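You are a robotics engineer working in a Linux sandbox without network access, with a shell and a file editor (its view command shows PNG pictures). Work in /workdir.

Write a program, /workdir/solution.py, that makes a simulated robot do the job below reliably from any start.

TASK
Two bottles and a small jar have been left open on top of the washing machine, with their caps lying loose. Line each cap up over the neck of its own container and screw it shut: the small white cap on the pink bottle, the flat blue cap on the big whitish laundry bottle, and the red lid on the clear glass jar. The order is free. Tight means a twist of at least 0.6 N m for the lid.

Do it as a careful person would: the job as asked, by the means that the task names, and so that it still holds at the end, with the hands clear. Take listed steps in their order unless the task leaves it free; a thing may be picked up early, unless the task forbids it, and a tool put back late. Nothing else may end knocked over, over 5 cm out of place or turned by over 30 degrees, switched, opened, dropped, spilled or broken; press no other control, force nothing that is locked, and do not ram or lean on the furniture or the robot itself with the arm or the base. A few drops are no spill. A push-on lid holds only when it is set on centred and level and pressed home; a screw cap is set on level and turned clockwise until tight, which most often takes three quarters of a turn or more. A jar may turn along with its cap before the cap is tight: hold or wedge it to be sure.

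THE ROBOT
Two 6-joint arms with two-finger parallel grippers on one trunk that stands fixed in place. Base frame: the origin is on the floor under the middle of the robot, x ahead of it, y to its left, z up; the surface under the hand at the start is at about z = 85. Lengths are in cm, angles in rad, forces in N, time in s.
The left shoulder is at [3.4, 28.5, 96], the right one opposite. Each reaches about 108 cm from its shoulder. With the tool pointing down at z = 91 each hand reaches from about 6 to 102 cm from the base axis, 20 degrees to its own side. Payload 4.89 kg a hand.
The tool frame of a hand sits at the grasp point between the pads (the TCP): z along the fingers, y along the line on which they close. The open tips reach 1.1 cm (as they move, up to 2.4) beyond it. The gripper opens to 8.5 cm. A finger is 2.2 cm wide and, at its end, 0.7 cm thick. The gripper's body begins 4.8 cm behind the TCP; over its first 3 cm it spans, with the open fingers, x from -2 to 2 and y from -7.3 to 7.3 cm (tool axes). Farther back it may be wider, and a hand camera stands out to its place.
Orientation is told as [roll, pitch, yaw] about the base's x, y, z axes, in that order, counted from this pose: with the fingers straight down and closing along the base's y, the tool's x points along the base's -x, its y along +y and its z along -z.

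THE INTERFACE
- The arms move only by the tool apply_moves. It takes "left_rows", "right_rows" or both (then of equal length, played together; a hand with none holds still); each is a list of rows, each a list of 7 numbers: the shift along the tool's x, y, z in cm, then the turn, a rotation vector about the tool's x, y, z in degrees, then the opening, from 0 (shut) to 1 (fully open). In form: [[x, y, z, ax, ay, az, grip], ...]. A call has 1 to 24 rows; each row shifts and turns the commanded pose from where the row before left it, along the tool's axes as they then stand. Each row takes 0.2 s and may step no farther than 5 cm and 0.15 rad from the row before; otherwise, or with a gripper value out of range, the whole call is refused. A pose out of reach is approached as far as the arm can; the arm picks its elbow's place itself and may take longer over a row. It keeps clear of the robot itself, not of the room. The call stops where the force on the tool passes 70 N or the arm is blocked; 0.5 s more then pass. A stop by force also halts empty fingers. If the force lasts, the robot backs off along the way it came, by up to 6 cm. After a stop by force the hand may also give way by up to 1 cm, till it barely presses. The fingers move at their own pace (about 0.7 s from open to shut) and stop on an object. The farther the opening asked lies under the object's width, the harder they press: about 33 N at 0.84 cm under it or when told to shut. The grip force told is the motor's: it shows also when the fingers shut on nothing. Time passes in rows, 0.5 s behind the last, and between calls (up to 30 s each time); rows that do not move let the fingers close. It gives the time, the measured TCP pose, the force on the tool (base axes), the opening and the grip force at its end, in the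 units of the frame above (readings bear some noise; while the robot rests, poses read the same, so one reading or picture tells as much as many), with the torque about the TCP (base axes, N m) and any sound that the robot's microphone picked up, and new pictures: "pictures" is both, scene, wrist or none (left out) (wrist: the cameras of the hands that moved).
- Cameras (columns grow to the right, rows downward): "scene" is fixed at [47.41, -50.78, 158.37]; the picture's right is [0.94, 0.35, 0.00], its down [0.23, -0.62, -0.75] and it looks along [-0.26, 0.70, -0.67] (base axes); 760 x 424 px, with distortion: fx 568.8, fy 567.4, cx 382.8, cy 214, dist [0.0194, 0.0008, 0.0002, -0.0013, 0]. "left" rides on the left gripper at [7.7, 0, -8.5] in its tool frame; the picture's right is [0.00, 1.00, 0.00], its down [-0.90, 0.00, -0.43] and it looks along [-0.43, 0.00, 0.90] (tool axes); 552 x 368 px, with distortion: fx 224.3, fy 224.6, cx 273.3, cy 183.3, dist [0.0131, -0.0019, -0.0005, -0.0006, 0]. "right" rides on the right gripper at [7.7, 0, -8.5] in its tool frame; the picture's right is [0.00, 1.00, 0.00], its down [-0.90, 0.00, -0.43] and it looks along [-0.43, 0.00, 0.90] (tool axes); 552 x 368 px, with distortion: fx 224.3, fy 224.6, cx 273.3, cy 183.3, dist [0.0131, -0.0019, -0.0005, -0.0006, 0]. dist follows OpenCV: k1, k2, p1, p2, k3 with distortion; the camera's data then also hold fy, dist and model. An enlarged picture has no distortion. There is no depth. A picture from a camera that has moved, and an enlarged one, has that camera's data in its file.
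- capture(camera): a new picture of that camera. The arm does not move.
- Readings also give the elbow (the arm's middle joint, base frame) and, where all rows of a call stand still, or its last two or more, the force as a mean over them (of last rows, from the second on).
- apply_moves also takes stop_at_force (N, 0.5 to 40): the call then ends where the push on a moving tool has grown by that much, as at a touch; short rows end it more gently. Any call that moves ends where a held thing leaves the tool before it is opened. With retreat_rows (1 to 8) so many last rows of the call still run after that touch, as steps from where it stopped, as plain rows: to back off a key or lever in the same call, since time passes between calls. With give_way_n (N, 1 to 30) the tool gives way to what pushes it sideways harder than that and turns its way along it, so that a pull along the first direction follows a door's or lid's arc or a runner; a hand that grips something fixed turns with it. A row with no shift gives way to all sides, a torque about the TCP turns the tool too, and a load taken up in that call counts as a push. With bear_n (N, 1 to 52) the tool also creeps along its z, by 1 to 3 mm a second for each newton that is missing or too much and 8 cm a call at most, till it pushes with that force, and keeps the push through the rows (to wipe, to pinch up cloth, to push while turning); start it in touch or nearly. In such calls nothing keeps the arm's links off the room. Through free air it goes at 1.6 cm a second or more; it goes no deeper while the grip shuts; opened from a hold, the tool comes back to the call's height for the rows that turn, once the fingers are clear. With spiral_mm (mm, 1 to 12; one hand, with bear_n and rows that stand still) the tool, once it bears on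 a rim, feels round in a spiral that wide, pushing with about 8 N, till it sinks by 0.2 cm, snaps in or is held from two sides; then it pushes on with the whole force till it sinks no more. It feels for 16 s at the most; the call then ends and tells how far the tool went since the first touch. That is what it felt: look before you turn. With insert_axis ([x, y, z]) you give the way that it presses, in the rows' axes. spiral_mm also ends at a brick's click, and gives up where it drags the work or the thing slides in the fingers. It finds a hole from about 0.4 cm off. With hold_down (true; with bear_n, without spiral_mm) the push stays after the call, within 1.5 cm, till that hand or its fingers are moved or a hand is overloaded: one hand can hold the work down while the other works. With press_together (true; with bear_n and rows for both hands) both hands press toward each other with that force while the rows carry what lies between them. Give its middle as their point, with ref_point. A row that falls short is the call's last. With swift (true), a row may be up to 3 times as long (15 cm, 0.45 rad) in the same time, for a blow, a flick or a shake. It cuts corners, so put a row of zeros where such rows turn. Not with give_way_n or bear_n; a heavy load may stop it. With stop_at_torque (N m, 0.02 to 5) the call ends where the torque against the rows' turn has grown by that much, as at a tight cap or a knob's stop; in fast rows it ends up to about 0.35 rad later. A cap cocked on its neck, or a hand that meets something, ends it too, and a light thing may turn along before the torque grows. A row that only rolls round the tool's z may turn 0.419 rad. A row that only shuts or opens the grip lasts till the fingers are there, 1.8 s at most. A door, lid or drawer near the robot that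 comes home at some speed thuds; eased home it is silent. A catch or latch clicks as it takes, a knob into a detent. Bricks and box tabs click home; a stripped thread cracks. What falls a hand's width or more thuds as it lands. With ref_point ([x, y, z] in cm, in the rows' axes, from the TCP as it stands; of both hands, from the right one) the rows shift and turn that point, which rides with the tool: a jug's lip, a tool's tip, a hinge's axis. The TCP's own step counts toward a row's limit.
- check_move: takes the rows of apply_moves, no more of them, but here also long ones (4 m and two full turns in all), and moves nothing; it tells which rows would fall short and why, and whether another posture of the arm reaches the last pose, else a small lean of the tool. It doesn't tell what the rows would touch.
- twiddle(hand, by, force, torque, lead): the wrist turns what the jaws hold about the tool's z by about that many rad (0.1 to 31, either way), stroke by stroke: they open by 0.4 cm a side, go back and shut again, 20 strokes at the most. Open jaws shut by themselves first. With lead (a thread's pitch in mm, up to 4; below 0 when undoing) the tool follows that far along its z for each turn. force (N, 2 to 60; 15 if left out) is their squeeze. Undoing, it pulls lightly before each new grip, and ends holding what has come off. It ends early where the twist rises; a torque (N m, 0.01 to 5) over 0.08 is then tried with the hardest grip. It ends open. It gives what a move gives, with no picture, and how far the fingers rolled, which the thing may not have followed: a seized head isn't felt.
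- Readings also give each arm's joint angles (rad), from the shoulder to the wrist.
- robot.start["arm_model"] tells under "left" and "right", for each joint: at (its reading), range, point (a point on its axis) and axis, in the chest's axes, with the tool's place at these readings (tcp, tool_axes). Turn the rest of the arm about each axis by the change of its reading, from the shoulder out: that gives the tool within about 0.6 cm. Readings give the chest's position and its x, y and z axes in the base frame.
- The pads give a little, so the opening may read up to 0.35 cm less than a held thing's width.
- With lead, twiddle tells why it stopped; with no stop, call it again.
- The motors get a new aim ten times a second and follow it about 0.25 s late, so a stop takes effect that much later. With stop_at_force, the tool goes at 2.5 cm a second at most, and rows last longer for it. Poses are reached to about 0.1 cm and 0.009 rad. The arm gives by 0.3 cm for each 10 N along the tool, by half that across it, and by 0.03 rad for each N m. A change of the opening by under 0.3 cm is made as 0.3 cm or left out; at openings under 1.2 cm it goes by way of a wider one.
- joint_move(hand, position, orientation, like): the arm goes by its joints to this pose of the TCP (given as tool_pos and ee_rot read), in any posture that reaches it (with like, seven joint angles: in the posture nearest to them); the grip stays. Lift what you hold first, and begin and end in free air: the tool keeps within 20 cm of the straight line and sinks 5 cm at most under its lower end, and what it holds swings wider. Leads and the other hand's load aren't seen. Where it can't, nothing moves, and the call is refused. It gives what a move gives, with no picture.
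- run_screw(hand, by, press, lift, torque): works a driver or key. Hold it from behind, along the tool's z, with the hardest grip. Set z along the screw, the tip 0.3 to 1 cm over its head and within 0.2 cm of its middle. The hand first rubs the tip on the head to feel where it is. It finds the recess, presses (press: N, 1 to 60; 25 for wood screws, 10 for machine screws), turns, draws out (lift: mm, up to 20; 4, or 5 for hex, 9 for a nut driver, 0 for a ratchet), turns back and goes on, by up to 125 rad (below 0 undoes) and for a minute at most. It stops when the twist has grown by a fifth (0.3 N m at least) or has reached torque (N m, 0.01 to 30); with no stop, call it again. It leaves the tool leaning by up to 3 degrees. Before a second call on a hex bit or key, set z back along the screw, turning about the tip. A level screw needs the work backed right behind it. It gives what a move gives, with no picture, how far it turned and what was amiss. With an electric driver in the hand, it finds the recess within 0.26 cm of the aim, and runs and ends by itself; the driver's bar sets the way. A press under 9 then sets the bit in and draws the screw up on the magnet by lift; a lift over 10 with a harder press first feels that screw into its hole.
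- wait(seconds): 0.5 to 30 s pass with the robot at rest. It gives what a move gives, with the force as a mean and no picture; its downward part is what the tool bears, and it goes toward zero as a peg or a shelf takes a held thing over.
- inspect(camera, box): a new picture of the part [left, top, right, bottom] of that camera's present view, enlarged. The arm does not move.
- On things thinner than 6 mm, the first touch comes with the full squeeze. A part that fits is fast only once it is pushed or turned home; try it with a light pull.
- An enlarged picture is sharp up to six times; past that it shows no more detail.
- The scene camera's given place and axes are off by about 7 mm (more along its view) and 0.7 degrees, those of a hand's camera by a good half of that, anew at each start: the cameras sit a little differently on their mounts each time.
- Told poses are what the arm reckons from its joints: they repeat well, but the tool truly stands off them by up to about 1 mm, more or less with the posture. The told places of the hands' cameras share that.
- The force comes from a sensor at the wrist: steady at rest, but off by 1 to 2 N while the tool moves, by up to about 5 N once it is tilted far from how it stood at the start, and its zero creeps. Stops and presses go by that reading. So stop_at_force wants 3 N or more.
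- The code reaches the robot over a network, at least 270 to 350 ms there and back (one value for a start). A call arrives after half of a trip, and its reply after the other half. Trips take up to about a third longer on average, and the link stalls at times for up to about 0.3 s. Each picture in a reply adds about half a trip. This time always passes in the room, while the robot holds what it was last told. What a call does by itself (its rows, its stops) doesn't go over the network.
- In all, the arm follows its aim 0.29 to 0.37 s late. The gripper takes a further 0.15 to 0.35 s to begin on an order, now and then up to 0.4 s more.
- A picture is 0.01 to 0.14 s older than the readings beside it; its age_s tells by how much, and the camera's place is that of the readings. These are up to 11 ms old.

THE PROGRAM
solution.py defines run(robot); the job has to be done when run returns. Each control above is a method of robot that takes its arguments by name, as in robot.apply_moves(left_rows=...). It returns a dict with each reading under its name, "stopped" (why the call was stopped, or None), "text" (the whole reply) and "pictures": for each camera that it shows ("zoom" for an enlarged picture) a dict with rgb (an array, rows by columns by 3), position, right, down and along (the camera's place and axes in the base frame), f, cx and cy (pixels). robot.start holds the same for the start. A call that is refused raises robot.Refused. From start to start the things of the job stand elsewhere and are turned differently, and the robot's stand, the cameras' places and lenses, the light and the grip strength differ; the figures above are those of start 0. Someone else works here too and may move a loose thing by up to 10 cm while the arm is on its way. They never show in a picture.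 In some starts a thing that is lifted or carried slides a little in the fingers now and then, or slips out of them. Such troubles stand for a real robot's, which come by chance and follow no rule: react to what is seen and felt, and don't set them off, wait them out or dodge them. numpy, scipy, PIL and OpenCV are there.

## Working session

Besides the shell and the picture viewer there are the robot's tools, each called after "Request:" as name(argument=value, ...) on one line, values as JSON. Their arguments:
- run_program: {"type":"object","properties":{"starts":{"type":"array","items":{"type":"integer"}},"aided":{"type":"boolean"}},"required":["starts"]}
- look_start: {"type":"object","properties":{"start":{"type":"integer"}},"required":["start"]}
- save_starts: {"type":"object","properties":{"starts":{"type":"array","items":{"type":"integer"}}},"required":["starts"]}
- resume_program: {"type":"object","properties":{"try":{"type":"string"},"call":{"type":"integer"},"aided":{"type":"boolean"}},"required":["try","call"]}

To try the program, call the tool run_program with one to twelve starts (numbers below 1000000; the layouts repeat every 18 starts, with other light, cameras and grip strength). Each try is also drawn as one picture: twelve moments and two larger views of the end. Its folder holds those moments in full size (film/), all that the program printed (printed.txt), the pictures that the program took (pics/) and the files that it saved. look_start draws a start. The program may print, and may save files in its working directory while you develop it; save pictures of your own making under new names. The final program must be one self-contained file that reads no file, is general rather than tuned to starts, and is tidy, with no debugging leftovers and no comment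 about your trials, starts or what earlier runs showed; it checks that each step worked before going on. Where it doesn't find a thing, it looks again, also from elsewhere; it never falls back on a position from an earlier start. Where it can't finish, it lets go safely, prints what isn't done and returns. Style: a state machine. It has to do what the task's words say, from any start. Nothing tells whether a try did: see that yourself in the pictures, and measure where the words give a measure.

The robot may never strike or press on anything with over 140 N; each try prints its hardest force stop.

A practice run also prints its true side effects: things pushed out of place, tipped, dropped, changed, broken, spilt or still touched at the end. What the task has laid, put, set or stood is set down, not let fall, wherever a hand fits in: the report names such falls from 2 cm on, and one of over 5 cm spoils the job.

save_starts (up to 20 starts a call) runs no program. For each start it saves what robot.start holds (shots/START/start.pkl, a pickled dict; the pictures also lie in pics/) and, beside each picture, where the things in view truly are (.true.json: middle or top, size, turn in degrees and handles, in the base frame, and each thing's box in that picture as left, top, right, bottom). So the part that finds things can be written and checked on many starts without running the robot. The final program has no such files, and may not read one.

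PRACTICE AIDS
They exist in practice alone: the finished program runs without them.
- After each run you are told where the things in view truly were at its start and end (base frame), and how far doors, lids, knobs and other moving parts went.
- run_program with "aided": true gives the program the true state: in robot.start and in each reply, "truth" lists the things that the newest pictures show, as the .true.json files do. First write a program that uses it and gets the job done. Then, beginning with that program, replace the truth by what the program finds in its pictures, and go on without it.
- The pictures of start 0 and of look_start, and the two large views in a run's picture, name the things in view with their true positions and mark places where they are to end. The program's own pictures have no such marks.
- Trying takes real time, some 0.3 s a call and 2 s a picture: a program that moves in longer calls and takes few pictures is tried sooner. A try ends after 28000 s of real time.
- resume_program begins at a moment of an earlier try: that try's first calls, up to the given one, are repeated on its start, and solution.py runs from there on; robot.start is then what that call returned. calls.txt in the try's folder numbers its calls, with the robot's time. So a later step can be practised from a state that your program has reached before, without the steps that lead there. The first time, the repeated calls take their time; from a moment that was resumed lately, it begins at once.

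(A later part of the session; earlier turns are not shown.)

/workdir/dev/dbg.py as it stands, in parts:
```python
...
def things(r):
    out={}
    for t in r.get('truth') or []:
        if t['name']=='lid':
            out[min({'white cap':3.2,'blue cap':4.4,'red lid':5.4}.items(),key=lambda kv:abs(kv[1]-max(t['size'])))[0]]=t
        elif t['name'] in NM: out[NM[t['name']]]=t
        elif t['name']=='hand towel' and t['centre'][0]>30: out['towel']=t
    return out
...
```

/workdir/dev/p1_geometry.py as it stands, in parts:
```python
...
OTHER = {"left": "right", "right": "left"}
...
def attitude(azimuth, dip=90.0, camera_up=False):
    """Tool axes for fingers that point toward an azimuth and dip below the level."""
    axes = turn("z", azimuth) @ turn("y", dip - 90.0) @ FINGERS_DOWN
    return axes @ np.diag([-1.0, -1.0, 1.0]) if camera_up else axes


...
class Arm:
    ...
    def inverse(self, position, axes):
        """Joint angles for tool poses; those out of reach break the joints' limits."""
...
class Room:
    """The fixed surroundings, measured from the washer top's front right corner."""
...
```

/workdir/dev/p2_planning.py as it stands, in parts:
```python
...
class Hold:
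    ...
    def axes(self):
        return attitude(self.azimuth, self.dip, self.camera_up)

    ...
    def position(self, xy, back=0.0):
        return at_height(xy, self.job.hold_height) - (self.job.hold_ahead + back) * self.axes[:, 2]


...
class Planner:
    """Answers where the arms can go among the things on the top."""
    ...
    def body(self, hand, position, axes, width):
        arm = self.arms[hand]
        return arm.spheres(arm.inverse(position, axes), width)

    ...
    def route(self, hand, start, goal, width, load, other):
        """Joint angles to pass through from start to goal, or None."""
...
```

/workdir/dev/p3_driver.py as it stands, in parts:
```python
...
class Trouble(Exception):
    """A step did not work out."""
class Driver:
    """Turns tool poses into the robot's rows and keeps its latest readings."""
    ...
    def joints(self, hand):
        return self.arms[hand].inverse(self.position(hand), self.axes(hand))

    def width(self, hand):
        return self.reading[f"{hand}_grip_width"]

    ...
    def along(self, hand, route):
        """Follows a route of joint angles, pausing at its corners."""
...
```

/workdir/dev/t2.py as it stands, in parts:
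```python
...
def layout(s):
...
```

```bash
cd /workdir && cat dev/p2_planning.py dev/p3_driver.py
```

```text
# -------------------------------------------------------------------- planning

TABLE_ALLOWANCE = 1.5    # the top is flat and well known, so it needs less margin
WORK_MARGIN = 1.0        # least gap to other things at slow, checked poses
TRAVEL_MARGIN = 2.5
HAND_MARGIN = 0.25       # least gap between the two grippers at work
STAND_OFF = 8.0          # a holding hand closes in from this far back
CARRY_HEIGHT = 0.4       # containers are moved just clear of the top
HOVER = 2.5              # a cap waits this far above its seat
TIP_GAP = 0.25           # finger tips stay this far above a cap's lower edge
CAP_SEATED = 0.65        # a cap's top over the rim when it is set on
FINGER_PLAY = 1.2        # the opening beyond a cap's width between strokes
YAWS = np.arange(-180, 180, 7.5)
LEAST_STROKE = 45.0


@dataclass(frozen=True)
class Hold:
    """A way to hold a container from the side."""
    job: Job
    hand: str
    azimuth: float
    dip: float
    camera_up: bool

    @property
    def axes(self):
        return attitude(self.azimuth, self.dip, self.camera_up)

    @property
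    def opening(self):
        return min(OPEN, self.job.hold_width + 2.6)

    def position(self, xy, back=0.0):
        return at_height(xy, self.job.hold_height) - (self.job.hold_ahead + back) * self.axes[:, 2]


@dataclass
class Plan:
    """Where a container is to stand, how it is held, and where its cap's hand may turn."""
    hold: Hold
    spot: np.ndarray
    stroke: tuple = ()       # the turning hand's yaw at the start and the end of a stroke
    margin: float = 0.0


def grip_height(job, cap_top):
    """Height of the TCP that takes a cap whose top is at this height."""
    return cap_top - job.cap_height + TIP_GAP + tip_reach(2 * job.cap_radius)


def longest_run(flags):
    """First and last index of the longest run of true values."""
    best, first = (0, -1), None
    for index, flag in enumerate([*flags, False]):
        if flag and first is None:
            first = index
        elif not flag and first is not None:
            best, first = max(best, (first, index - 1), key=lambda run: run[1] - run[0]), None
    return best


class Planner:
    """Answers where the arms can go among the things on the top."""

    def __init__(self, arms, room, places):
        self.arms, self.room, self.places = arms, room, places

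    def supposing(self, name, xy):
        return Planner(self.arms, self.room, {**self.places, name: np.asarray(xy)})

    def clearance(self, body, skip=()):
        """Least gap of each sphere set to the top, the room and the things."""
        centres, radii = body
        gaps = np.minimum(self.room.distance(centres), centres[..., 2] - TOP_Z + TABLE_ALLOWANCE)
        low = centres[..., 2] < TOP_Z + 32.0
        points, low_gaps = centres[low], gaps[low]
        for name, xy in self.places.items():
            if name not in skip:
                low_gaps = np.minimum(low_gaps, thing_distance(points, name, xy))
        gaps[low] = low_gaps
        return np.min(gaps - radii, axis=-1)

    def pose_clearance(self, hand, position, axes, width, skip=(), other=None):
        """The clearance of tool poses; negative where the arm cannot take them."""
        arm = self.arms[hand]
        joints = arm.inverse(position, axes)
        reached = arm.allows(joints)
        gaps = np.full(reached.shape, -10.0)
        if reached.any():
            body = arm.spheres(joints[reached], width)
            gaps[reached] = self.clearance(body, skip)
            if other is not None:
                gaps[reached] = np.minimum(gaps[reached], gap_between(body, other))
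        return gaps

    def body(self, hand, position, axes, width):
        arm = self.arms[hand]
        return arm.spheres(arm.inverse(position, axes), width)

    # ---- holding and moving containers

    def hold_clearance(self, holds, xy):
        """How freely each hold (all of one hand) closes in on a container at xy."""
        first = holds[0]
        backs = np.array([0.0, 0.5, 1.0]) * STAND_OFF
        positions = np.array([[hold.position(xy, back) for back in backs] for hold in holds])
        axes = np.array([hold.axes for hold in holds])[:, None]
        return self.pose_clearance(first.hand, positions, axes, first.opening, [first.job.container]).min(axis=1)

    def holds(self, job, hand):
        """All usable holds on a container where it stands, with their clearances."""
        holds = [Hold(job, hand, azimuth, dip, up)
                 for azimuth in YAWS for dip in job.hold_dips for up in (False, True)]
        gaps = self.hold_clearance(holds, self.places[job.container])
        return [(hold, gap) for hold, gap in zip(holds, gaps) if gap >= WORK_MARGIN]

    def way_clearance(self, name, spots):
        """Least gap of a container to the other things on its straight way to each spot."""
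        ways = np.linspace(self.places[name], spots, 12, axis=-2)[..., 1:, :]
        gaps = np.where(self.room.on_top(spots, SHAPES[name][0][0] + 3.0), 10.0, -10.0)
        for other, xy in self.places.items():
            if other != name:
                apart = np.linalg.norm(ways - xy, axis=-1).min(axis=-1)
                gaps = np.minimum(gaps, apart - SHAPES[name][0][0] - SHAPES[other][0][0])
        return gaps

    def carry_clearance(self, hold, spots):
        """Least gap of the holding hand on the straight way to each spot and as it leaves there."""
        name = hold.job.container
        ways = np.linspace(self.places[name], spots, 5, axis=-2)[..., 1:, :]
        offsets = np.concatenate([ways, ways[..., -1:, :]], axis=-2) - self.places[name]
        positions = hold.position(self.places[name]) + np.pad(offsets, ((0, 0), (0, 0), (0, 1)))
        positions[:, -1] -= STAND_OFF * hold.axes[:, 2]
        return self.pose_clearance(hold.hand, positions, hold.axes, hold.opening, [name]).min(axis=1)

    def spots_near(self, name):
        """Free spots that a container can be moved to in a straight line."""
        steps = [radius * np.array([np.cos(angle), np.sin(angle)])
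                 for radius in (3.0, 5.5, 8.0, 11.0, 14.0, 18.0)
                 for angle in np.radians(np.arange(0, 360, 20))]
        spots = self.places[name] + np.array(steps)
        return spots[self.way_clearance(name, spots) >= WORK_MARGIN]

    # ---- turning caps

    def stroke_yaws(self, hand, xy):
        """The yaws of a hand above xy, in the order of its last joint, highest first."""
        arm = self.arms[hand]
        joints = arm.inverse(at_height(xy, 15.0), attitude(0.0))
        middle = -np.degrees(joints[5]) * arm.mirror[1]
        return 7.5 * np.round(middle / 7.5) + np.arange(165.0, -166.0, -7.5)

    def turning_poses(self, job, xy, yaws):
        height = grip_height(job, job.rim + CAP_SEATED)
        positions = np.array([at_height(xy, height - 0.3), at_height(xy, height + HOVER)])
        return positions[:, None], np.array([attitude(yaw) for yaw in yaws])

    def turning_clearance(self, job, hand, xy):
        """The yaws of a hand on the cap of a container at xy, and its clearance at each."""
        yaws = self.stroke_yaws(hand, xy)
        width = 2 * job.cap_radius + FINGER_PLAY
        gaps = self.pose_clearance(hand, *self.turning_poses(job, xy, yaws), width, [job.container, job.cap])
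        return yaws, gaps.min(axis=0)

    def hand_gaps(self, hold, known={}):
        """The gap between the two grippers for each yaw in YAWS, counted from the hold's azimuth."""
        key = (hold.job, hold.dip, hold.camera_up)
        if key not in known:
            ahead = Hold(hold.job, hold.hand, 0.0, hold.dip, hold.camera_up)
            holder = hand_spheres(hold.job.hold_width)
            turner = hand_spheres(2 * hold.job.cap_radius + FINGER_PLAY)
            positions, axes = self.turning_poses(hold.job, (0, 0), YAWS)
            known[key] = gap_between(
                (positions[0] + turner[:, :3] @ np.swapaxes(axes, -1, -2), turner[:, 3]),
                (ahead.position((0, 0)) + holder[:, :3] @ ahead.axes.T, holder[:, 3]))
        return known[key]

    def rate_stroke(self, hold, yaws, gaps):
        """The best stroke beside a hold, its margin, and a mark for it."""
        between = np.interp(yaws - hold.azimuth, YAWS, self.hand_gaps(hold), period=360)
        for margin in (2.5, 1.7, WORK_MARGIN):
            first, last = longest_run((gaps >= margin) & (between >= HAND_MARGIN * margin / WORK_MARGIN))
            if 7.5 * (last - first) >= LEAST_STROKE:
                return (yaws[first], yaws[last]), margin, min(7.5 * (last - first), 150.0) / 150.0
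        return None

    def pick_yaws(self, job, hand, other=None):
        """Yaws at which a hand can take a cap from the top, the freest first."""
        xy = self.places[job.cap]
        yaws = self.stroke_yaws(hand, xy)
        height = grip_height(job, job.cap_height)
        positions = np.array([[at_height(xy, height + rise)] for rise in (0.0, 2.0, 4.0)])
        axes = np.array([attitude(yaw) for yaw in yaws])
        gaps = self.pose_clearance(hand, positions, axes, 2 * job.cap_radius + 2.0, [job.cap], other).min(axis=0)
        order = np.argsort(-gaps + np.abs(yaws - np.median(yaws)) / 1000.0)
        return [yaws[i] for i in order if gaps[i] >= WORK_MARGIN]

    def capping_plans(self, job):
        """Plans to shut a container, the best first; it is moved only where that gains room."""
        name, rated = job.container, []
        home = self.places[name]
        spots = np.vstack([home, self.spots_near(name)])
        moved = np.linalg.norm(spots - home, axis=1)
        ways = np.where(moved > 0, self.way_clearance(name, spots), 10.0)
        for hand in HANDS:
            turning = [self.turning_clearance(job, OTHER[hand], spot) for spot in spots]
            usable = [i for i, (_, gaps) in enumerate(turning) if np.sum(gaps >= WORK_MARGIN) * 7.5 > LEAST_STROKE]
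            for hold, gap in self.holds(job, hand) if usable else ():
                if self.hand_gaps(hold).max() < HAND_MARGIN:
                    continue
                carries = self.carry_clearance(hold, spots[usable])
                for i, carry in zip(usable, carries):
                    stroke = self.rate_stroke(hold, *turning[i]) if carry >= WORK_MARGIN else None
                    if stroke:
                        margin = min(gap, carry, ways[i] + 0.5, stroke[1])
                        mark = margin + 0.6 * stroke[2] - 0.03 * moved[i] - 0.6 * (moved[i] > 0)
                        rated.append((-mark, len(rated), Plan(hold, spots[i], stroke[0], margin)))
        return (plan for *_, plan in sorted(rated) if self.arms_fit(plan))

    def arms_fit(self, plan):
        """Whether the turning arm passes the holding arm, at the container and at the loose cap."""
        hold, job = plan.hold, plan.hold.job
        hand = OTHER[hold.hand]
        holder = self.body(hold.hand, hold.position(plan.spot), hold.axes, job.hold_width)
        yaws = np.linspace(*plan.stroke, 7)
        centres, radii = self.body(hand, *self.turning_poses(job, plan.spot, yaws), 2 * job.cap_radius + FINGER_PLAY)
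        links = radii > 4.0
        holder_links = (holder[0][links], holder[1][links])
        gap = min(gap_between((centres[..., links, :], radii[links]), holder).min(),
                  gap_between((centres, radii), holder_links).min())
        if gap < 1.5:
            return False
        return bool(self.supposing(job.container, plan.spot).pick_yaws(job, hand, holder))

    # ---- travel

    def route(self, hand, start, goal, width, load, other):
        """Joint angles to pass through from start to goal, or None."""
        arm = self.arms[hand]

        def gaps(joints):
            body = arm.spheres(joints, width, load)
            return np.minimum(self.clearance(body), gap_between(body, other))

        ends = np.array([start, goal])
        end_places, end_gaps = arm.forward(ends)[0], gaps(ends)

        def free(joints):
            from_ends = np.linalg.norm(arm.forward(joints)[0][:, None] - end_places, axis=-1)
            needed = np.minimum(TRAVEL_MARGIN, np.min(end_gaps - 0.3 + 0.12 * from_ends, axis=1))
            return gaps(joints) >= needed

        vias = self.via_points(arm, ends)
        nodes = np.vstack([ends, vias[free(vias)]])
        places = arm.forward(nodes)[0]
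        costs = cdist(places, places) + 8.0 * cdist(nodes, nodes) + 6.0
        queue, came_from = [(costs[0, 1], 0.0, 0, 0)], {}
        for _ in range(2500):
            if not queue:
                break
            _, cost, node, parent = heapq.heappop(queue)
            if node in came_from:
                continue
            if node != parent:
                steps = int(costs[parent, node] / 1.5)
                if not free(np.linspace(nodes[parent], nodes[node], steps)).all():
                    continue
            came_from[node] = parent
            if node == 1:
                path = [1]
                while path[-1] != 0:
                    path.append(came_from[path[-1]])
                return nodes[path[::-1]]
            for after in set(range(len(nodes))) - set(came_from):
                total = cost + costs[node, after]
                heapq.heappush(queue, (total + 1.3 * costs[after, 1] * (after != 1), total, after, node))
        return None

    def via_points(self, arm, ends):
        """Joint angles above and behind both ends of a route, and over the front of the top."""
        places, axes = arm.forward(ends)
        grid = np.array(list(itertools.product((26, 38, 50), range(-40, 50, 14), (97, 112, 126))), float)
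        vias = [arm.inverse(grid, axes[0]), arm.inverse(grid, axes[1])]
        for place, own in zip(places, axes):
            near = np.array([place + rise * UP - back * own[:, 2] + shift
                             for rise in (0, 6, 14, 22) for back in (0, 8)
                             for shift in ((0, 0, 0), (-9, 0, 0), (0, 9, 0), (0, -9, 0))])
            vias += [arm.inverse(near, axes[0]), arm.inverse(near, axes[1])]
        vias = np.vstack(vias)
        return vias[arm.allows(vias)]


# ---------------------------------------------------------------------- moving

class Trouble(Exception):
    """A step did not work out."""


class Driver:
    """Turns tool poses into the robot's rows and keeps its latest readings."""

    def __init__(self, robot):
        self.robot = robot
        self.reading = robot.start
        self.arms = {hand: Arm(hand, robot.start) for hand in HANDS}
        self.opening = {hand: OPEN for hand in HANDS}

    def position(self, hand):
        return np.array(self.reading[f"{hand}_tool_pos"])

    def axes(self, hand):
        return Rotation.from_euler("xyz", self.reading[f"{hand}_ee_rot"]).as_matrix() @ FINGERS_DOWN

    def joints(self, hand):
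        return self.arms[hand].inverse(self.position(hand), self.axes(hand))

    def width(self, hand):
        return self.reading[f"{hand}_grip_width"]

    def force(self, hand):
        return np.array(self.reading[f"{hand}_contact_force"])

    def twist(self, hand):
        """The torque with which the work resists a clockwise turn."""
        return self.reading[f"{hand}_torque"][2]

    def body(self, hand):
        return self.arms[hand].spheres(self.joints(hand), self.width(hand))

    def send(self, hand, rows, **options):
        """Plays rows of shift and turn; tells why they were stopped, if they were."""
        grip = self.opening[hand] / OPEN
        rows = [[*map(float, row), grip] for row in rows]
        for first in range(0, len(rows), 24):
            self.reading = self.robot.apply_moves(**{f"{hand}_rows": rows[first:first + 24]}, **options)
            if self.reading["stopped"]:
                return self.reading["stopped"]
        return None

    def follow(self, hand, positions, attitudes, **options):
        position, axes, rows = self.position(hand), self.axes(hand), []
        for next_position, next_axes in zip(positions, attitudes):
            spin = Rotation.from_matrix(axes.T @ next_axes).as_rotvec(degrees=True)
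            rows.append([*axes.T @ (next_position - position), *spin])
            position, axes = next_position, next_axes
        return self.send(hand, rows, **options)

    def line(self, hand, position, axes=None, step=2.0, **options):
        """A straight move in steps of at most this length."""
        start, start_axes = self.position(hand), self.axes(hand)
        spin = Rotation.from_matrix(start_axes.T @ (start_axes if axes is None else axes)).as_rotvec()
        count = int(max(np.linalg.norm(position - start) / step, np.linalg.norm(spin) / 0.12)) + 1
        parts = np.arange(1, count + 1)[:, None] / count
        attitudes = start_axes @ Rotation.from_rotvec(parts * spin).as_matrix()
        return self.follow(hand, start + parts * (position - start), attitudes, **options)

    def check_arrival(self, hand, position, axes, stopped):
        spin = Rotation.from_matrix(self.axes(hand).T @ axes).magnitude()
        if stopped or np.linalg.norm(self.position(hand) - position) > 0.8 or spin > 0.06:
            raise Trouble(f"the {hand} hand did not get to its place ({stopped or 'it fell short'})")

    def along(self, hand, route):
        """Follows a route of joint angles, pausing at its corners."""
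        arm = self.arms[hand]
        for start, end in zip(route, route[1:]):
            positions, attitudes = arm.forward(np.linspace(start, end, 200))
            spins = Rotation.from_matrix(np.swapaxes(attitudes[:-1], 1, 2) @ attitudes[1:]).magnitude()
            effort = np.cumsum(np.maximum(np.linalg.norm(np.diff(positions, axis=0), axis=1) / 3.0, spins / 0.13))
            count = int(effort[-1]) + 1
            parts = np.interp(np.arange(1, count + 1) / count, effort / effort[-1], np.linspace(0, 1, 200)[1:])
            positions, attitudes = arm.forward(start + parts[:, None] * (end - start))
            self.check_arrival(hand, positions[-1], attitudes[-1], self.follow(hand, positions, attitudes))

    def grip(self, hand, opening):
        self.opening[hand] = float(np.clip(opening, 0.0, OPEN))
        self.send(hand, [np.zeros(6)])
```

```bash
cd /workdir && cat dev/dbg.py dev/x1.py dev/t2.py dev/base.py dev/mont.py
```

```text
import pickle
NM={'polish remover bottle':'pink bottle','laundry liquid bottle':'laundry bottle','blend jar':'jar'}
def things(r):
    out={}
    for t in r.get('truth') or []:
        if t['name']=='lid':
            out[min({'white cap':3.2,'blue cap':4.4,'red lid':5.4}.items(),key=lambda kv:abs(kv[1]-max(t['size'])))[0]]=t
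        elif t['name'] in NM: out[NM[t['name']]]=t
        elif t['name']=='hand towel' and t['centre'][0]>30: out['towel']=t
    return out
def show(r,names):
    T=things(r)
    return ' | '.join(f"{n[:4]} {T[n]['centre']} yaw {T[n]['yaw']} tilt {T[n]['tilt']}" for n in names if n in T)
def rd(r,h):
    L=[l for l in r['text'].split('\n') if not l.startswith(('left_','right_','time','chest')) and 'joints allow' not in l and 'stopped in row' not in l]
    return f"t={r['time']} {h[0]} p={r[h+'_tool_pos']} yaw={np.degrees(r[h+'_ee_rot'][2]):.1f} F={r[h+'_contact_force']} T={r[h+'_torque']} w={r[h+'_grip_width']} g={r[h+'_gripper_force']}"+(f" STOP {r['stopped'][:60]}" if r['stopped'] else '')+(f' {L}' if L else '')
class Lab:
    def __init__(s,robot):
        s.robot=robot; s.d=Driver(robot); T=things(robot.start)
        off=np.array(T.pop('towel')['centre'][:2])-[61.5,58.3] if 'towel' in T else np.zeros(2)
        s.P={n:np.array(t['centre'][:2]) for n,t in T.items()}; s.P['dosing cup']=np.array([70,-8])+off
        s.pl=Planner(s.d.arms,Room(np.array([26,-18])+off),s.P)
    def travel(s,h,p,R):
        d=s.d; r=s.pl.route(h,d.joints(h),d.arms[h].inverse(np.array(p,float),R),d.width(h),(),d.body(OTHER[h]))
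        if r is None: raise Trouble('no route')
        d.along(h,r)
    def park(s,h):
        sg=1 if h=='left' else -1
        s.travel(h,[36,36*sg,122],attitude(0))
    def log(s,tag,h,names=()):
        print(tag,rd(s.d.reading,h),show(s.robot.capture(camera='scene'),names) if names else '')
    def hold(s,hold):
        d=s.d; h=hold.hand; xy=s.P[hold.job.container]
        d.grip(h,hold.opening); s.travel(h,hold.position(xy,STAND_OFF),hold.axes)
        d.line(h,hold.position(xy),hold.axes,step=1.0); s.log('at hold',h)
        d.grip(h,0); s.log('held',h,[hold.job.container])
    def carry(s,hold,spot):
        d=s.d; h=hold.hand; n=hold.job.container
        d.line(h,d.position(h)+CARRY_HEIGHT*UP,step=.2); s.log('lifted',h,[n])
        d.line(h,hold.position(spot)+CARRY_HEIGHT*UP,hold.axes,step=1.0); s.log('carried',h,[n])
        d.line(h,hold.position(spot),hold.axes,step=.2); s.log('down',h,[n]); s.P[n]=spot
    def pick(s,job,h):
        d=s.d; yaw=s.pl.pick_yaws(job,h,d.body(OTHER[h]))[0]; p=at_height(s.P[job.cap],grip_height(job,job.cap_height))
        d.grip(h,2*job.cap_radius+2); s.travel(h,p+4*UP,attitude(yaw)); d.line(h,p,attitude(yaw),step=1); d.grip(h,0)
        d.line(h,p+4*UP); s.log('picked',h,[job.cap]); del s.P[job.cap]
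    def release(s,hold):
        d=s.d; h=hold.hand
        d.grip(h,hold.opening); s.log('released',h); d.line(h,hold.position(s.P[hold.job.container],STAND_OFF),hold.axes); s.log('backed',h,[hold.job.container,hold.job.cap])
def run(robot):
    L=Lab(robot); d=L.d
    for h in HANDS: L.park(h)
    for job in (JOBS[1],JOBS[0]):
        plan=next(L.pl.capping_plans(job)); hold=plan.hold; h=OTHER[hold.hand]; home=L.P[job.container]; N=[job.container,job.cap]
        print('=====',job.container,hold.hand,hold.azimuth,hold.dip,hold.camera_up,plan.spot,plan.stroke)
        if job is JOBS[1]: L.P[job.container]=home+0.3*hold.axes[:2,1]
        L.hold(hold)
        if np.any(plan.spot!=home): L.carry(hold,plan.spot)
        xy=np.array(things(robot.capture(camera='scene'))[job.container]['centre'][:2])
        L.pick(job,h)
        z=grip_height(job,job.rim+CAP_SEATED); p=at_height(xy,z); off=np.array([.2,.2,0])
        y0,y1=plan.stroke
        L.travel(h,p+HOVER*UP,attitude(y0)); d.line(h,p+off+HOVER*UP,attitude(y0)); L.log('hover',h,N)
        d.line(h,p+off-0.6*UP,step=.3,stop_at_force=4); L.log('set',h,N)
        d.send(h,[np.zeros(6)]*3,bear_n=10,spiral_mm=6); L.log('spiral',h,N)
        if d.position(h)[2]>p[2]+0.4: return
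        d.grip(h,2*job.cap_radius+FINGER_PLAY); L.log('opened',h,N)
        for k in range(2): d.line(h,p-0.15*UP,attitude(y0)); L.log('centre',h)
        d.grip(h,0)
        d.send(h,[[0,0,0,0,0,15]]*13,bear_n=8,stop_at_torque=0.15); L.log('ran',h,N)
        d.send(h,[[0,0,0,0,0,5]]*20,bear_n=8,stop_at_torque=0.15); L.log('ran',h,N)
        for i in range(5):
            if d.joints(h)[5]*d.arms[h].mirror[1]<-2.85: break
            d.send(h,[[0,0,0,0,0,3]]*2,bear_n=8); L.log(' turn',h,N)
        d.grip(h,2*job.cap_radius+FINGER_PLAY); L.log('opened',h)
        d.send(h,[[0,0,0,0,0,-15]]*10)
        for k in range(2): d.line(h,p-0.25*UP); L.log('centre',h)
        d.grip(h,0)
        for i in range(6):
            d.send(h,[[0,0,0,0,0,3]]*2); L.log(' plain turn',h,N)
        d.grip(h,2*job.cap_radius+FINGER_PLAY)
        for tq in (0.8,1.2,2.0):
            d.reading=robot.twiddle(hand=h,by=1.0,force=60,torque=tq); L.log('twiddle',h,N)
        d.line(h,p+HOVER*UP); L.log('up',h,N); L.park(h)
        if np.any(plan.spot!=home): L.carry(hold,home)
        L.release(hold); L.park(hold.hand)
import pickle,sys,json,time,glob
exec(open('dev/p1_geometry.py').read()+open('dev/p2_planning.py').read())
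np.set_printoptions(precision=1,suppress=True,linewidth=200)
NM={'polish remover bottle':'pink bottle','laundry liquid bottle':'laundry bottle','blend jar':'jar'}
def layout(s):
    P={}
    for f in glob.glob(f'shots/{s}/pics/000_*.true.json'):
        for t in json.load(open(f))['things']:
            if t['name']=='lid': P[{3.2:'white cap',4.4:'blue cap',5.4:'red lid'}[t['size'][0]]]=np.array(t['centre'][:2])
            elif t['name'] in NM: P[NM[t['name']]]=np.array(t['centre'][:2])
            elif t['name']=='hand towel' and t['centre'][0]>30: off=np.array(t['centre'][:2])-[61.5,58.3]
    P['dosing cup']=np.array([70,-8])+off
    return P,np.array([26,-18])+off
if __name__=='__main__':
  st=pickle.load(open('shots/0/start.pkl','rb'))
  A={h:Arm(h,st) for h in HANDS}
  for s in range(18):
    P,c=layout(s); pl=Planner(A,Room(c),P)
    for job in JOBS:
        t=time.time(); p=next(pl.capping_plans(job),None)
        print(s,job.container[:4],P[job.container],'NONE' if p is None else (p.hold.hand,float(p.hold.azimuth),p.hold.dip,int(p.hold.camera_up),str(p.spot-P[job.container]),str(np.array(p.stroke)),round(float(p.margin),1)),'%.1fs'%(time.time()-t))
import numpy as np, cv2, pickle
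from scipy.spatial.transform import Rotation as Rot
R0=np.diag([-1.,1,-1])
def rpy2R(r): return Rot.from_euler('xyz',r).as_matrix()@R0
def R2rpy(R): return Rot.from_matrix(R@R0.T).as_euler('xyz')
class Bot:
    def __init__(s,robot):
        s.r=robot; s.last=robot.start; s.n=0
        s.grip={h:min(1,s.last[h+'_grip_width']/8.5) for h in('left','right')}
    def pose(s,h): return np.array(s.last[h+'_tool_pos'],float),rpy2R(s.last[h+'_ee_rot'])
    def rows(s,h,p,R,step=4.0,ast=0.12,n=None,frm=None):
        p0,Ra=frm or s.pose(h)
        rv=Rot.from_matrix(Ra.T@R).as_rotvec()
        n=n or max(1,int(np.ceil(max(np.linalg.norm(p-p0)/step,np.linalg.norm(rv)/ast))))
        out=[];Rc=Ra
        for i in range(n):
            out.append([*(Rc.T@(p-p0)/n),*np.degrees(rv/n),s.grip[h]])
            Rc=Rc@Rot.from_rotvec(rv/n).as_matrix()
        return [[float(x) for x in r] for r in out]
    def go(s,h,p,R=None,step=4.0,**kw):
        R=s.pose(h)[1] if R is None else R
        rows=s.rows(h,np.array(p,float),R,step)
        for i in range(0,len(rows),24):
            s.last=s.r.apply_moves(**{h+'_rows':rows[i:i+24]},**kw)
            if s.last['stopped']: print('STOP',s.last['stopped']); break
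        pp,RR=s.pose(h)
        print(h,'go',np.round(p,2),'err',np.round(pp-p,2),round(float(np.linalg.norm(Rot.from_matrix(RR.T@R).as_rotvec())),4),s.last[h+'_joint angles'],s.last[h+'_contact_force'])
        return s.last
    def setgrip(s,h,w):
        s.grip[h]=float(np.clip(w/8.5,0,1))
        s.last=s.r.apply_moves(**{h+'_rows':[[0,0,0,0,0,0,s.grip[h]]]})
        print(h,'grip',w,s.last[h+'_grip_width'],s.last[h+'_gripper_force'],s.last[h+'_contact_force'])
        return s.last
def project(pic,P):
    d=np.atleast_2d(P)-pic['position']
    z=d@pic['along']; x=d@pic['right']/z; y=d@pic['down']/z
    if 'dist' in pic:
        k1,k2,p1,p2,k3=pic['dist']; r2=x*x+y*y; g=1+k1*r2+k2*r2**2+k3*r2**3
        x,y=x*g+2*p1*x*y+p2*(r2+2*x*x),y*g+p1*(r2+2*y*y)+2*p2*x*y
    return np.c_[pic['cx']+pic['f']*x,pic['cy']+pic.get('fy',pic['f'])*y]
def box_around(pic,P,rad):
    uv=project(pic,P)[0]; r=pic['f']*rad/((np.array(P)-pic['position'])@pic['along'])
    H,W=pic['rgb'].shape[:2]
    return [int(max(0,uv[0]-r)),int(max(0,uv[1]-r)),int(min(W,uv[0]+r)),int(min(H,uv[1]+r))]
def toolR(az,tilt,flip=False):
    """fingers point toward azimuth az (deg), tilt deg from straight down; camera below, or above with flip"""
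    R=Rot.from_euler('z',az,degrees=True).as_matrix()@Rot.from_euler('y',-tilt,degrees=True).as_matrix()@R0
    return R@np.diag([-1.,-1,1]) if flip else R
def tip(w): return np.sqrt(33.05-(w/2-0.55)**2)-3.3
def things(r):
    out={}
    for t in r['truth']:
        if t['name']=='lid': out[{3.2:'white',4.4:'blue',5.4:'red'}.get(round(max(t['size'][:2]),1),'lid?')]=t
        elif t['name'] in('polish remover bottle','laundry liquid bottle','blend jar'): out[t['name'].split()[0]]=t
    return out
def show(r,names):
    T=things(r)
    for n in names:
        if n in T: print('   truth',n,{k:v for k,v in T[n].items() if k not in('name','size','box')})
def rd(r,h):
    return f"t={r['time']} p={r[h+'_tool_pos']} yaw={np.degrees(r[h+'_ee_rot'][2]):.1f} F={r[h+'_contact_force']} T={r[h+'_torque']} w={r[h+'_grip_width']} g={r[h+'_gripper_force']} stop={r['stopped']}"
def extra(r):
    L=[l for l in r['text'].split('\n') if not l.startswith(('left_','right_','time','chest'))]
    if L: print('   text:',L)
import sys,cv2,numpy as np
def mont(ims,cols,out,w=552,h=372):
    t=[]
    for i in ims:
        if isinstance(i,str): i=cv2.imread(i)
        s=min(w/i.shape[1],h/i.shape[0]); i=cv2.resize(i,None,fx=s,fy=s,interpolation=cv2.INTER_AREA if s<1 else cv2.INTER_CUBIC)
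        c=np.zeros((h,w,3),np.uint8); c[:min(h,i.shape[0]),:min(w,i.shape[1])]=i[:h,:w]; t.append(c)
    while len(t)%cols: t.append(np.zeros((h,w,3),np.uint8))
    cv2.imwrite(out,np.vstack([np.hstack(t[i:i+cols]) for i in range(0,len(t),cols)]))
if __name__=='__main__':
    mont(sys.argv[3:],int(sys.argv[2]),sys.argv[1])
```

View /workdir/start0/pics/000_scene.png

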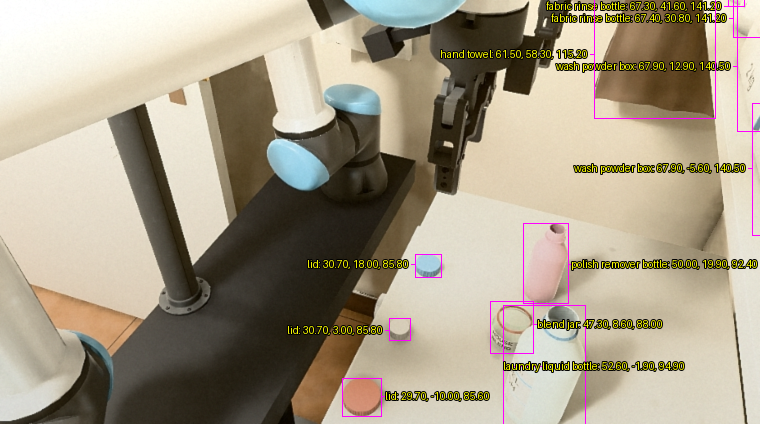

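```bash
cd /workdir && ls shots/3/pics && python3 dev/mont.py v/a.png 3 shots/3/pics/000_scene.png shots/3/pics/000_left.png shots/3/pics/000_right.png shots/15/pics/000_scene.png shots/15/pics/000_left.png shots/15/pics/000_right.png shots/9/pics/000_scene.png shots/9/pics/000_left.png shots/9/pics/000_right.png; python3 - <<'E'
import sys; sys.argv=['x']
exec(open('dev/t2.py').read().split("if __name__")[0])
for s in range(18):
    P,c=layout(s); print(s,c,{k[:4]:tuple(np.round(v,1).tolist()) for k,v in P.items()})
E
```

```text
000_left.json
000_left.png
000_left.true.json
000_right.json
000_right.png
000_right.true.json
000_scene.json
000_scene.png
000_scene.true.json
0 [ 26. -18.] {'pink': (50.0, 19.9), 'laun': (52.6, -1.9), 'jar': (47.3, 8.6), 'red ': (29.7, -10.0), 'whit': (30.7, 3.0), 'blue': (30.7, 18.0), 'dosi': (70.0, -8.0)}
1 [ 26. -18.] {'pink': (64.0, 22.5), 'laun': (49.1, -5.4), 'jar': (63.2, 9.5), 'blue': (38.0, 20.9), 'red ': (37.0, -7.1), 'whit': (38.0, 5.9), 'dosi': (70.0, -8.0)}
2 [ 26. -18.] {'pink': (61.5, 22.8), 'laun': (55.5, 0.1), 'jar': (61.9, 10.0), 'red ': (47.3, -10.0), 'blue': (48.3, 18.0), 'whit': (48.3, 3.0), 'dosi': (70.0, -8.0)}
3 [ 26. -23.] {'pink': (50.1, 18.6), 'laun': (60.7, 4.7), 'jar': (59.1, 16.8), 'red ': (37.0, -11.2), 'whit': (38.0, 1.8), 'blue': (38.0, 16.8), 'dosi': (70.0, -13.0)}
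4 [ 26. -23.] {'pink': (46.4, 22.4), 'laun': (60.3, -1.9), 'jar': (59.9, 13.9), 'red ': (46.3, -15.0), 'whit': (47.3, -2.0), 'blue': (47.3, 13.0), 'dosi': (70.0, -13.0)}
5 [ 26. -18.] {'pink': (63.1, 27.5), 'laun': (58.8, -5.0), 'jar': (53.5, 8.1), 'red ': (44.1, -10.0), 'whit': (45.1, 3.0), 'blue': (45.1, 18.0), 'dosi': (70.0, -8.0)}
6 [ 26. -18.] {'pink': (49.9, 26.8), 'laun': (59.4, -0.2), 'jar': (52.2, 11.3), 'whit': (38.0, -1.8), 'red ': (37.0, -14.8), 'blue': (38.0, 13.2), 'dosi': (70.0, -8.0)}
7 [ 26. -23.] {'pink': (47.2, 21.7), 'laun': (53.1, -1.7), 'jar': (63.7, 18.6), 'blue': (38.0, 16.3), 'red ': (37.0, -11.7), 'whit': (38.0, 1.3), 'dosi': (70.0, -13.0)}
8 [ 26. -23.] {'pink': (63.3, 7.7), 'laun': (53.6, -5.5), 'jar': (65.0, -1.1), 'blue': (42.6, 13.0), 'red ': (41.6, -15.0), 'whit': (42.6, -2.0), 'dosi': (70.0, -13.0)}
9 [ 26. -18.] {'pink': (46.0, 28.7), 'laun': (47.1, -2.8), 'jar': (49.8, 10.4), 'whit': (38.0, -3.1), 'red ': (37.0, -16.1), 'blue': (38.0, 11.9), 'dosi': (70.0, -8.0)}
10 [ 26. -18.] {'pink': (64.8, 20.1), 'laun': (59.2, -10.9), 'jar': (61.5, 11.1), 'red ': (40.8, -10.0), 'blue': (41.8, 18.0), 'whit': (41.8, 3.0), 'dosi': (70.0, -8.0)}
11 [ 26. -18.] {'pink': (45.6, 18.8), 'laun': (49.5, -13.5), 'jar': (60.6, 2.7), 'blue': (38.0, 13.6), 'red ': (37.0, -14.4), 'whit': (38.0, -1.4), 'dosi': (70.0, -8.0)}
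12 [ 31. -13.] {'pink': (47.0, 31.7), 'laun': (53.1, 4.0), 'jar': (57.1, 19.7), 'red ': (33.9, -5.0), 'whit': (34.9, 8.0), 'blue': (34.9, 23.0), 'dosi': (75.0, -3.0)}
13 [ 26. -18.] {'pink': (47.6, 15.9), 'laun': (52.9, -13.1), 'jar': (62.1, 7.4), 'blue': (38.0, 13.2), 'red ': (37.0, -14.8), 'whit': (38.0, -1.8), 'dosi': (70.0, -8.0)}
14 [ 26. -13.] {'pink': (54.4, 31.5), 'laun': (59.5, -3.5), 'jar': (55.7, 20.8), 'blue': (47.8, 23.0), 'red ': (46.8, -5.0), 'whit': (47.8, 8.0), 'dosi': (70.0, -3.0)}
15 [ 26. -13.] {'pink': (42.9, 29.7), 'laun': (52.1, -8.7), 'jar': (46.6, 7.6), 'blue': (38.0, 17.9), 'red ': (37.0, -10.1), 'whit': (38.0, 2.9), 'dosi': (70.0, -3.0)}
16 [ 26. -18.] {'pink': (63.3, 22.5), 'laun': (56.4, -11.7), 'jar': (61.7, 10.5), 'red ': (44.0, -10.0), 'blue': (45.0, 18.0), 'whit': (45.0, 3.0), 'dosi': (70.0, -8.0)}
17 [ 26. -18.] {'pink': (63.2, 20.8), 'laun': (47.9, -6.7), 'jar': (43.1, 4.3), 'red ': (37.0, -15.5), 'blue': (38.0, 12.5), 'whit': (38.0, -2.5), 'dosi': (70.0, -8.0)}
```

View /workdir/v/a.png

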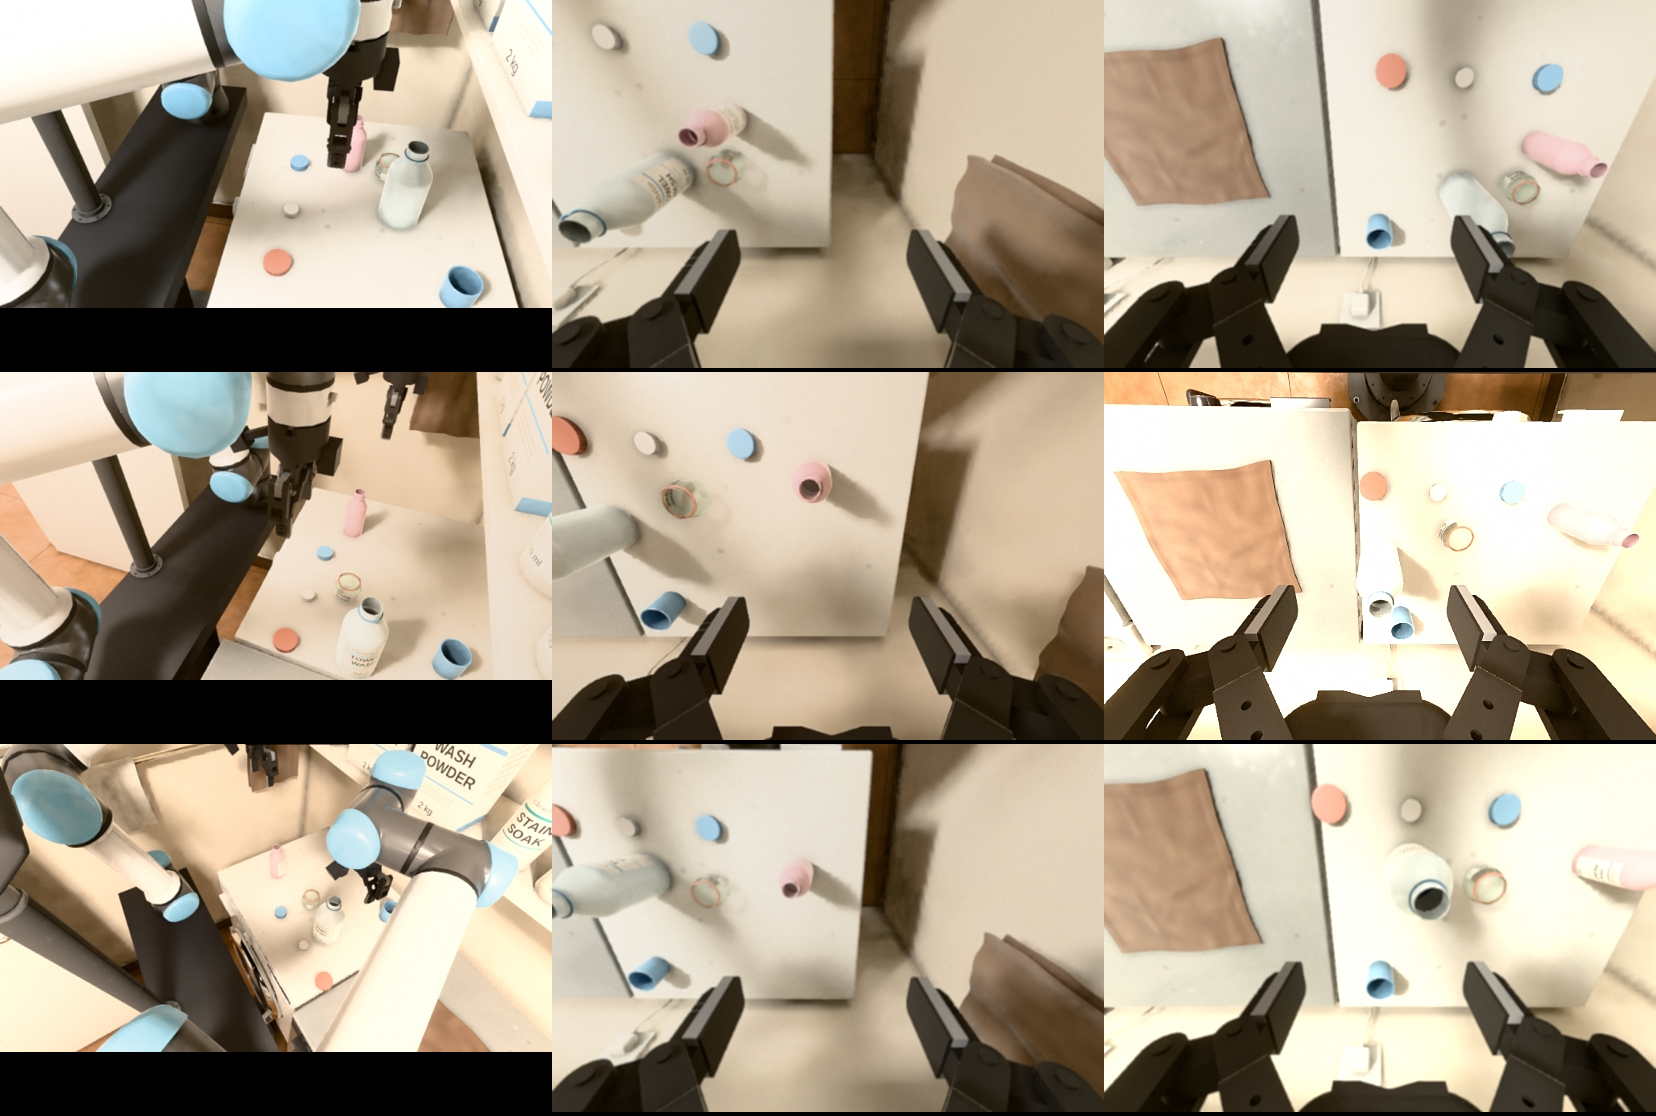

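```bash
cd /workdir && cat > dev/x3.py <<'E'

def run(robot):
    import time
    d=Driver(robot); T=things(robot.start)
    pl=Planner(d.arms,Room(np.array([24.,-20.])),{})
    out=[]
    def travel(h,p,R):
        r=pl.route(h,d.joints(h),d.arms[h].inverse(np.array(p,float),R),d.width(h),(),d.body(OTHER[h]))
        if r is None: raise Trouble('no route')
        d.along(h,r)
    def shot(h,tag,zoom=False):
        r=robot.capture(camera=h); pic=r['pictures'][h]; Tn=things(r); T.update(Tn)
        out.append(dict(tag=tag,hand=h,pic=pic,p=d.position(h),R=d.axes(h)))
        if zoom:
            for n in ('white cap','laundry bottle','jar'):
                if n in Tn:
                    P=np.array(Tn[n]['centre'])+[0,0,Tn[n]['size'][2]/2]-pic['position']; z=P@pic['along']
                    u=pic['cx']+pic['f']*(P@pic['right'])/z; v=pic['cy']+pic['f']*(P@pic['down'])/z
                    if 60<u<490 and 40<v<325:
                        q=robot.inspect(camera=h,box=[int(u-60),int(v-40),int(u+60),int(v+40)])['pictures']['zoom']
                        out.append(dict(tag=tag+' zoom '+n,hand=h,pic=q,p=d.position(h),R=d.axes(h)))
    PARK={'left':([36,40,122],-40),'right':([36,-22,122],40)}
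    travel('right',PARK['right'][0],attitude(PARK['right'][1]))
    for h,sg in (('left',1),('right',-1)):
        for k,(p,yaw) in enumerate((([44,10+12*sg,116],-80*sg),([42,10,114],0),([44,10-8*sg,120],80*sg))):
            if h=='left' and k==2: p=[44,6,120]
            travel(h,p,attitude(yaw)); shot(h,f's{k}',k==1)
        travel(h,PARK[h][0],attitude(PARK[h][1])); shot(h,'park')
    pickle.dump(dict(shots=out,truth=T,start={k:v for k,v in robot.start.items() if k!='truth'}),open('survey.pkl','wb'))
    print('time',d.reading['time'])
E
cat dev/p1_geometry.py dev/p2_planning.py dev/p3_driver.py dev/dbg.py dev/x3.py > solution.py
```

```text
(no output)
```

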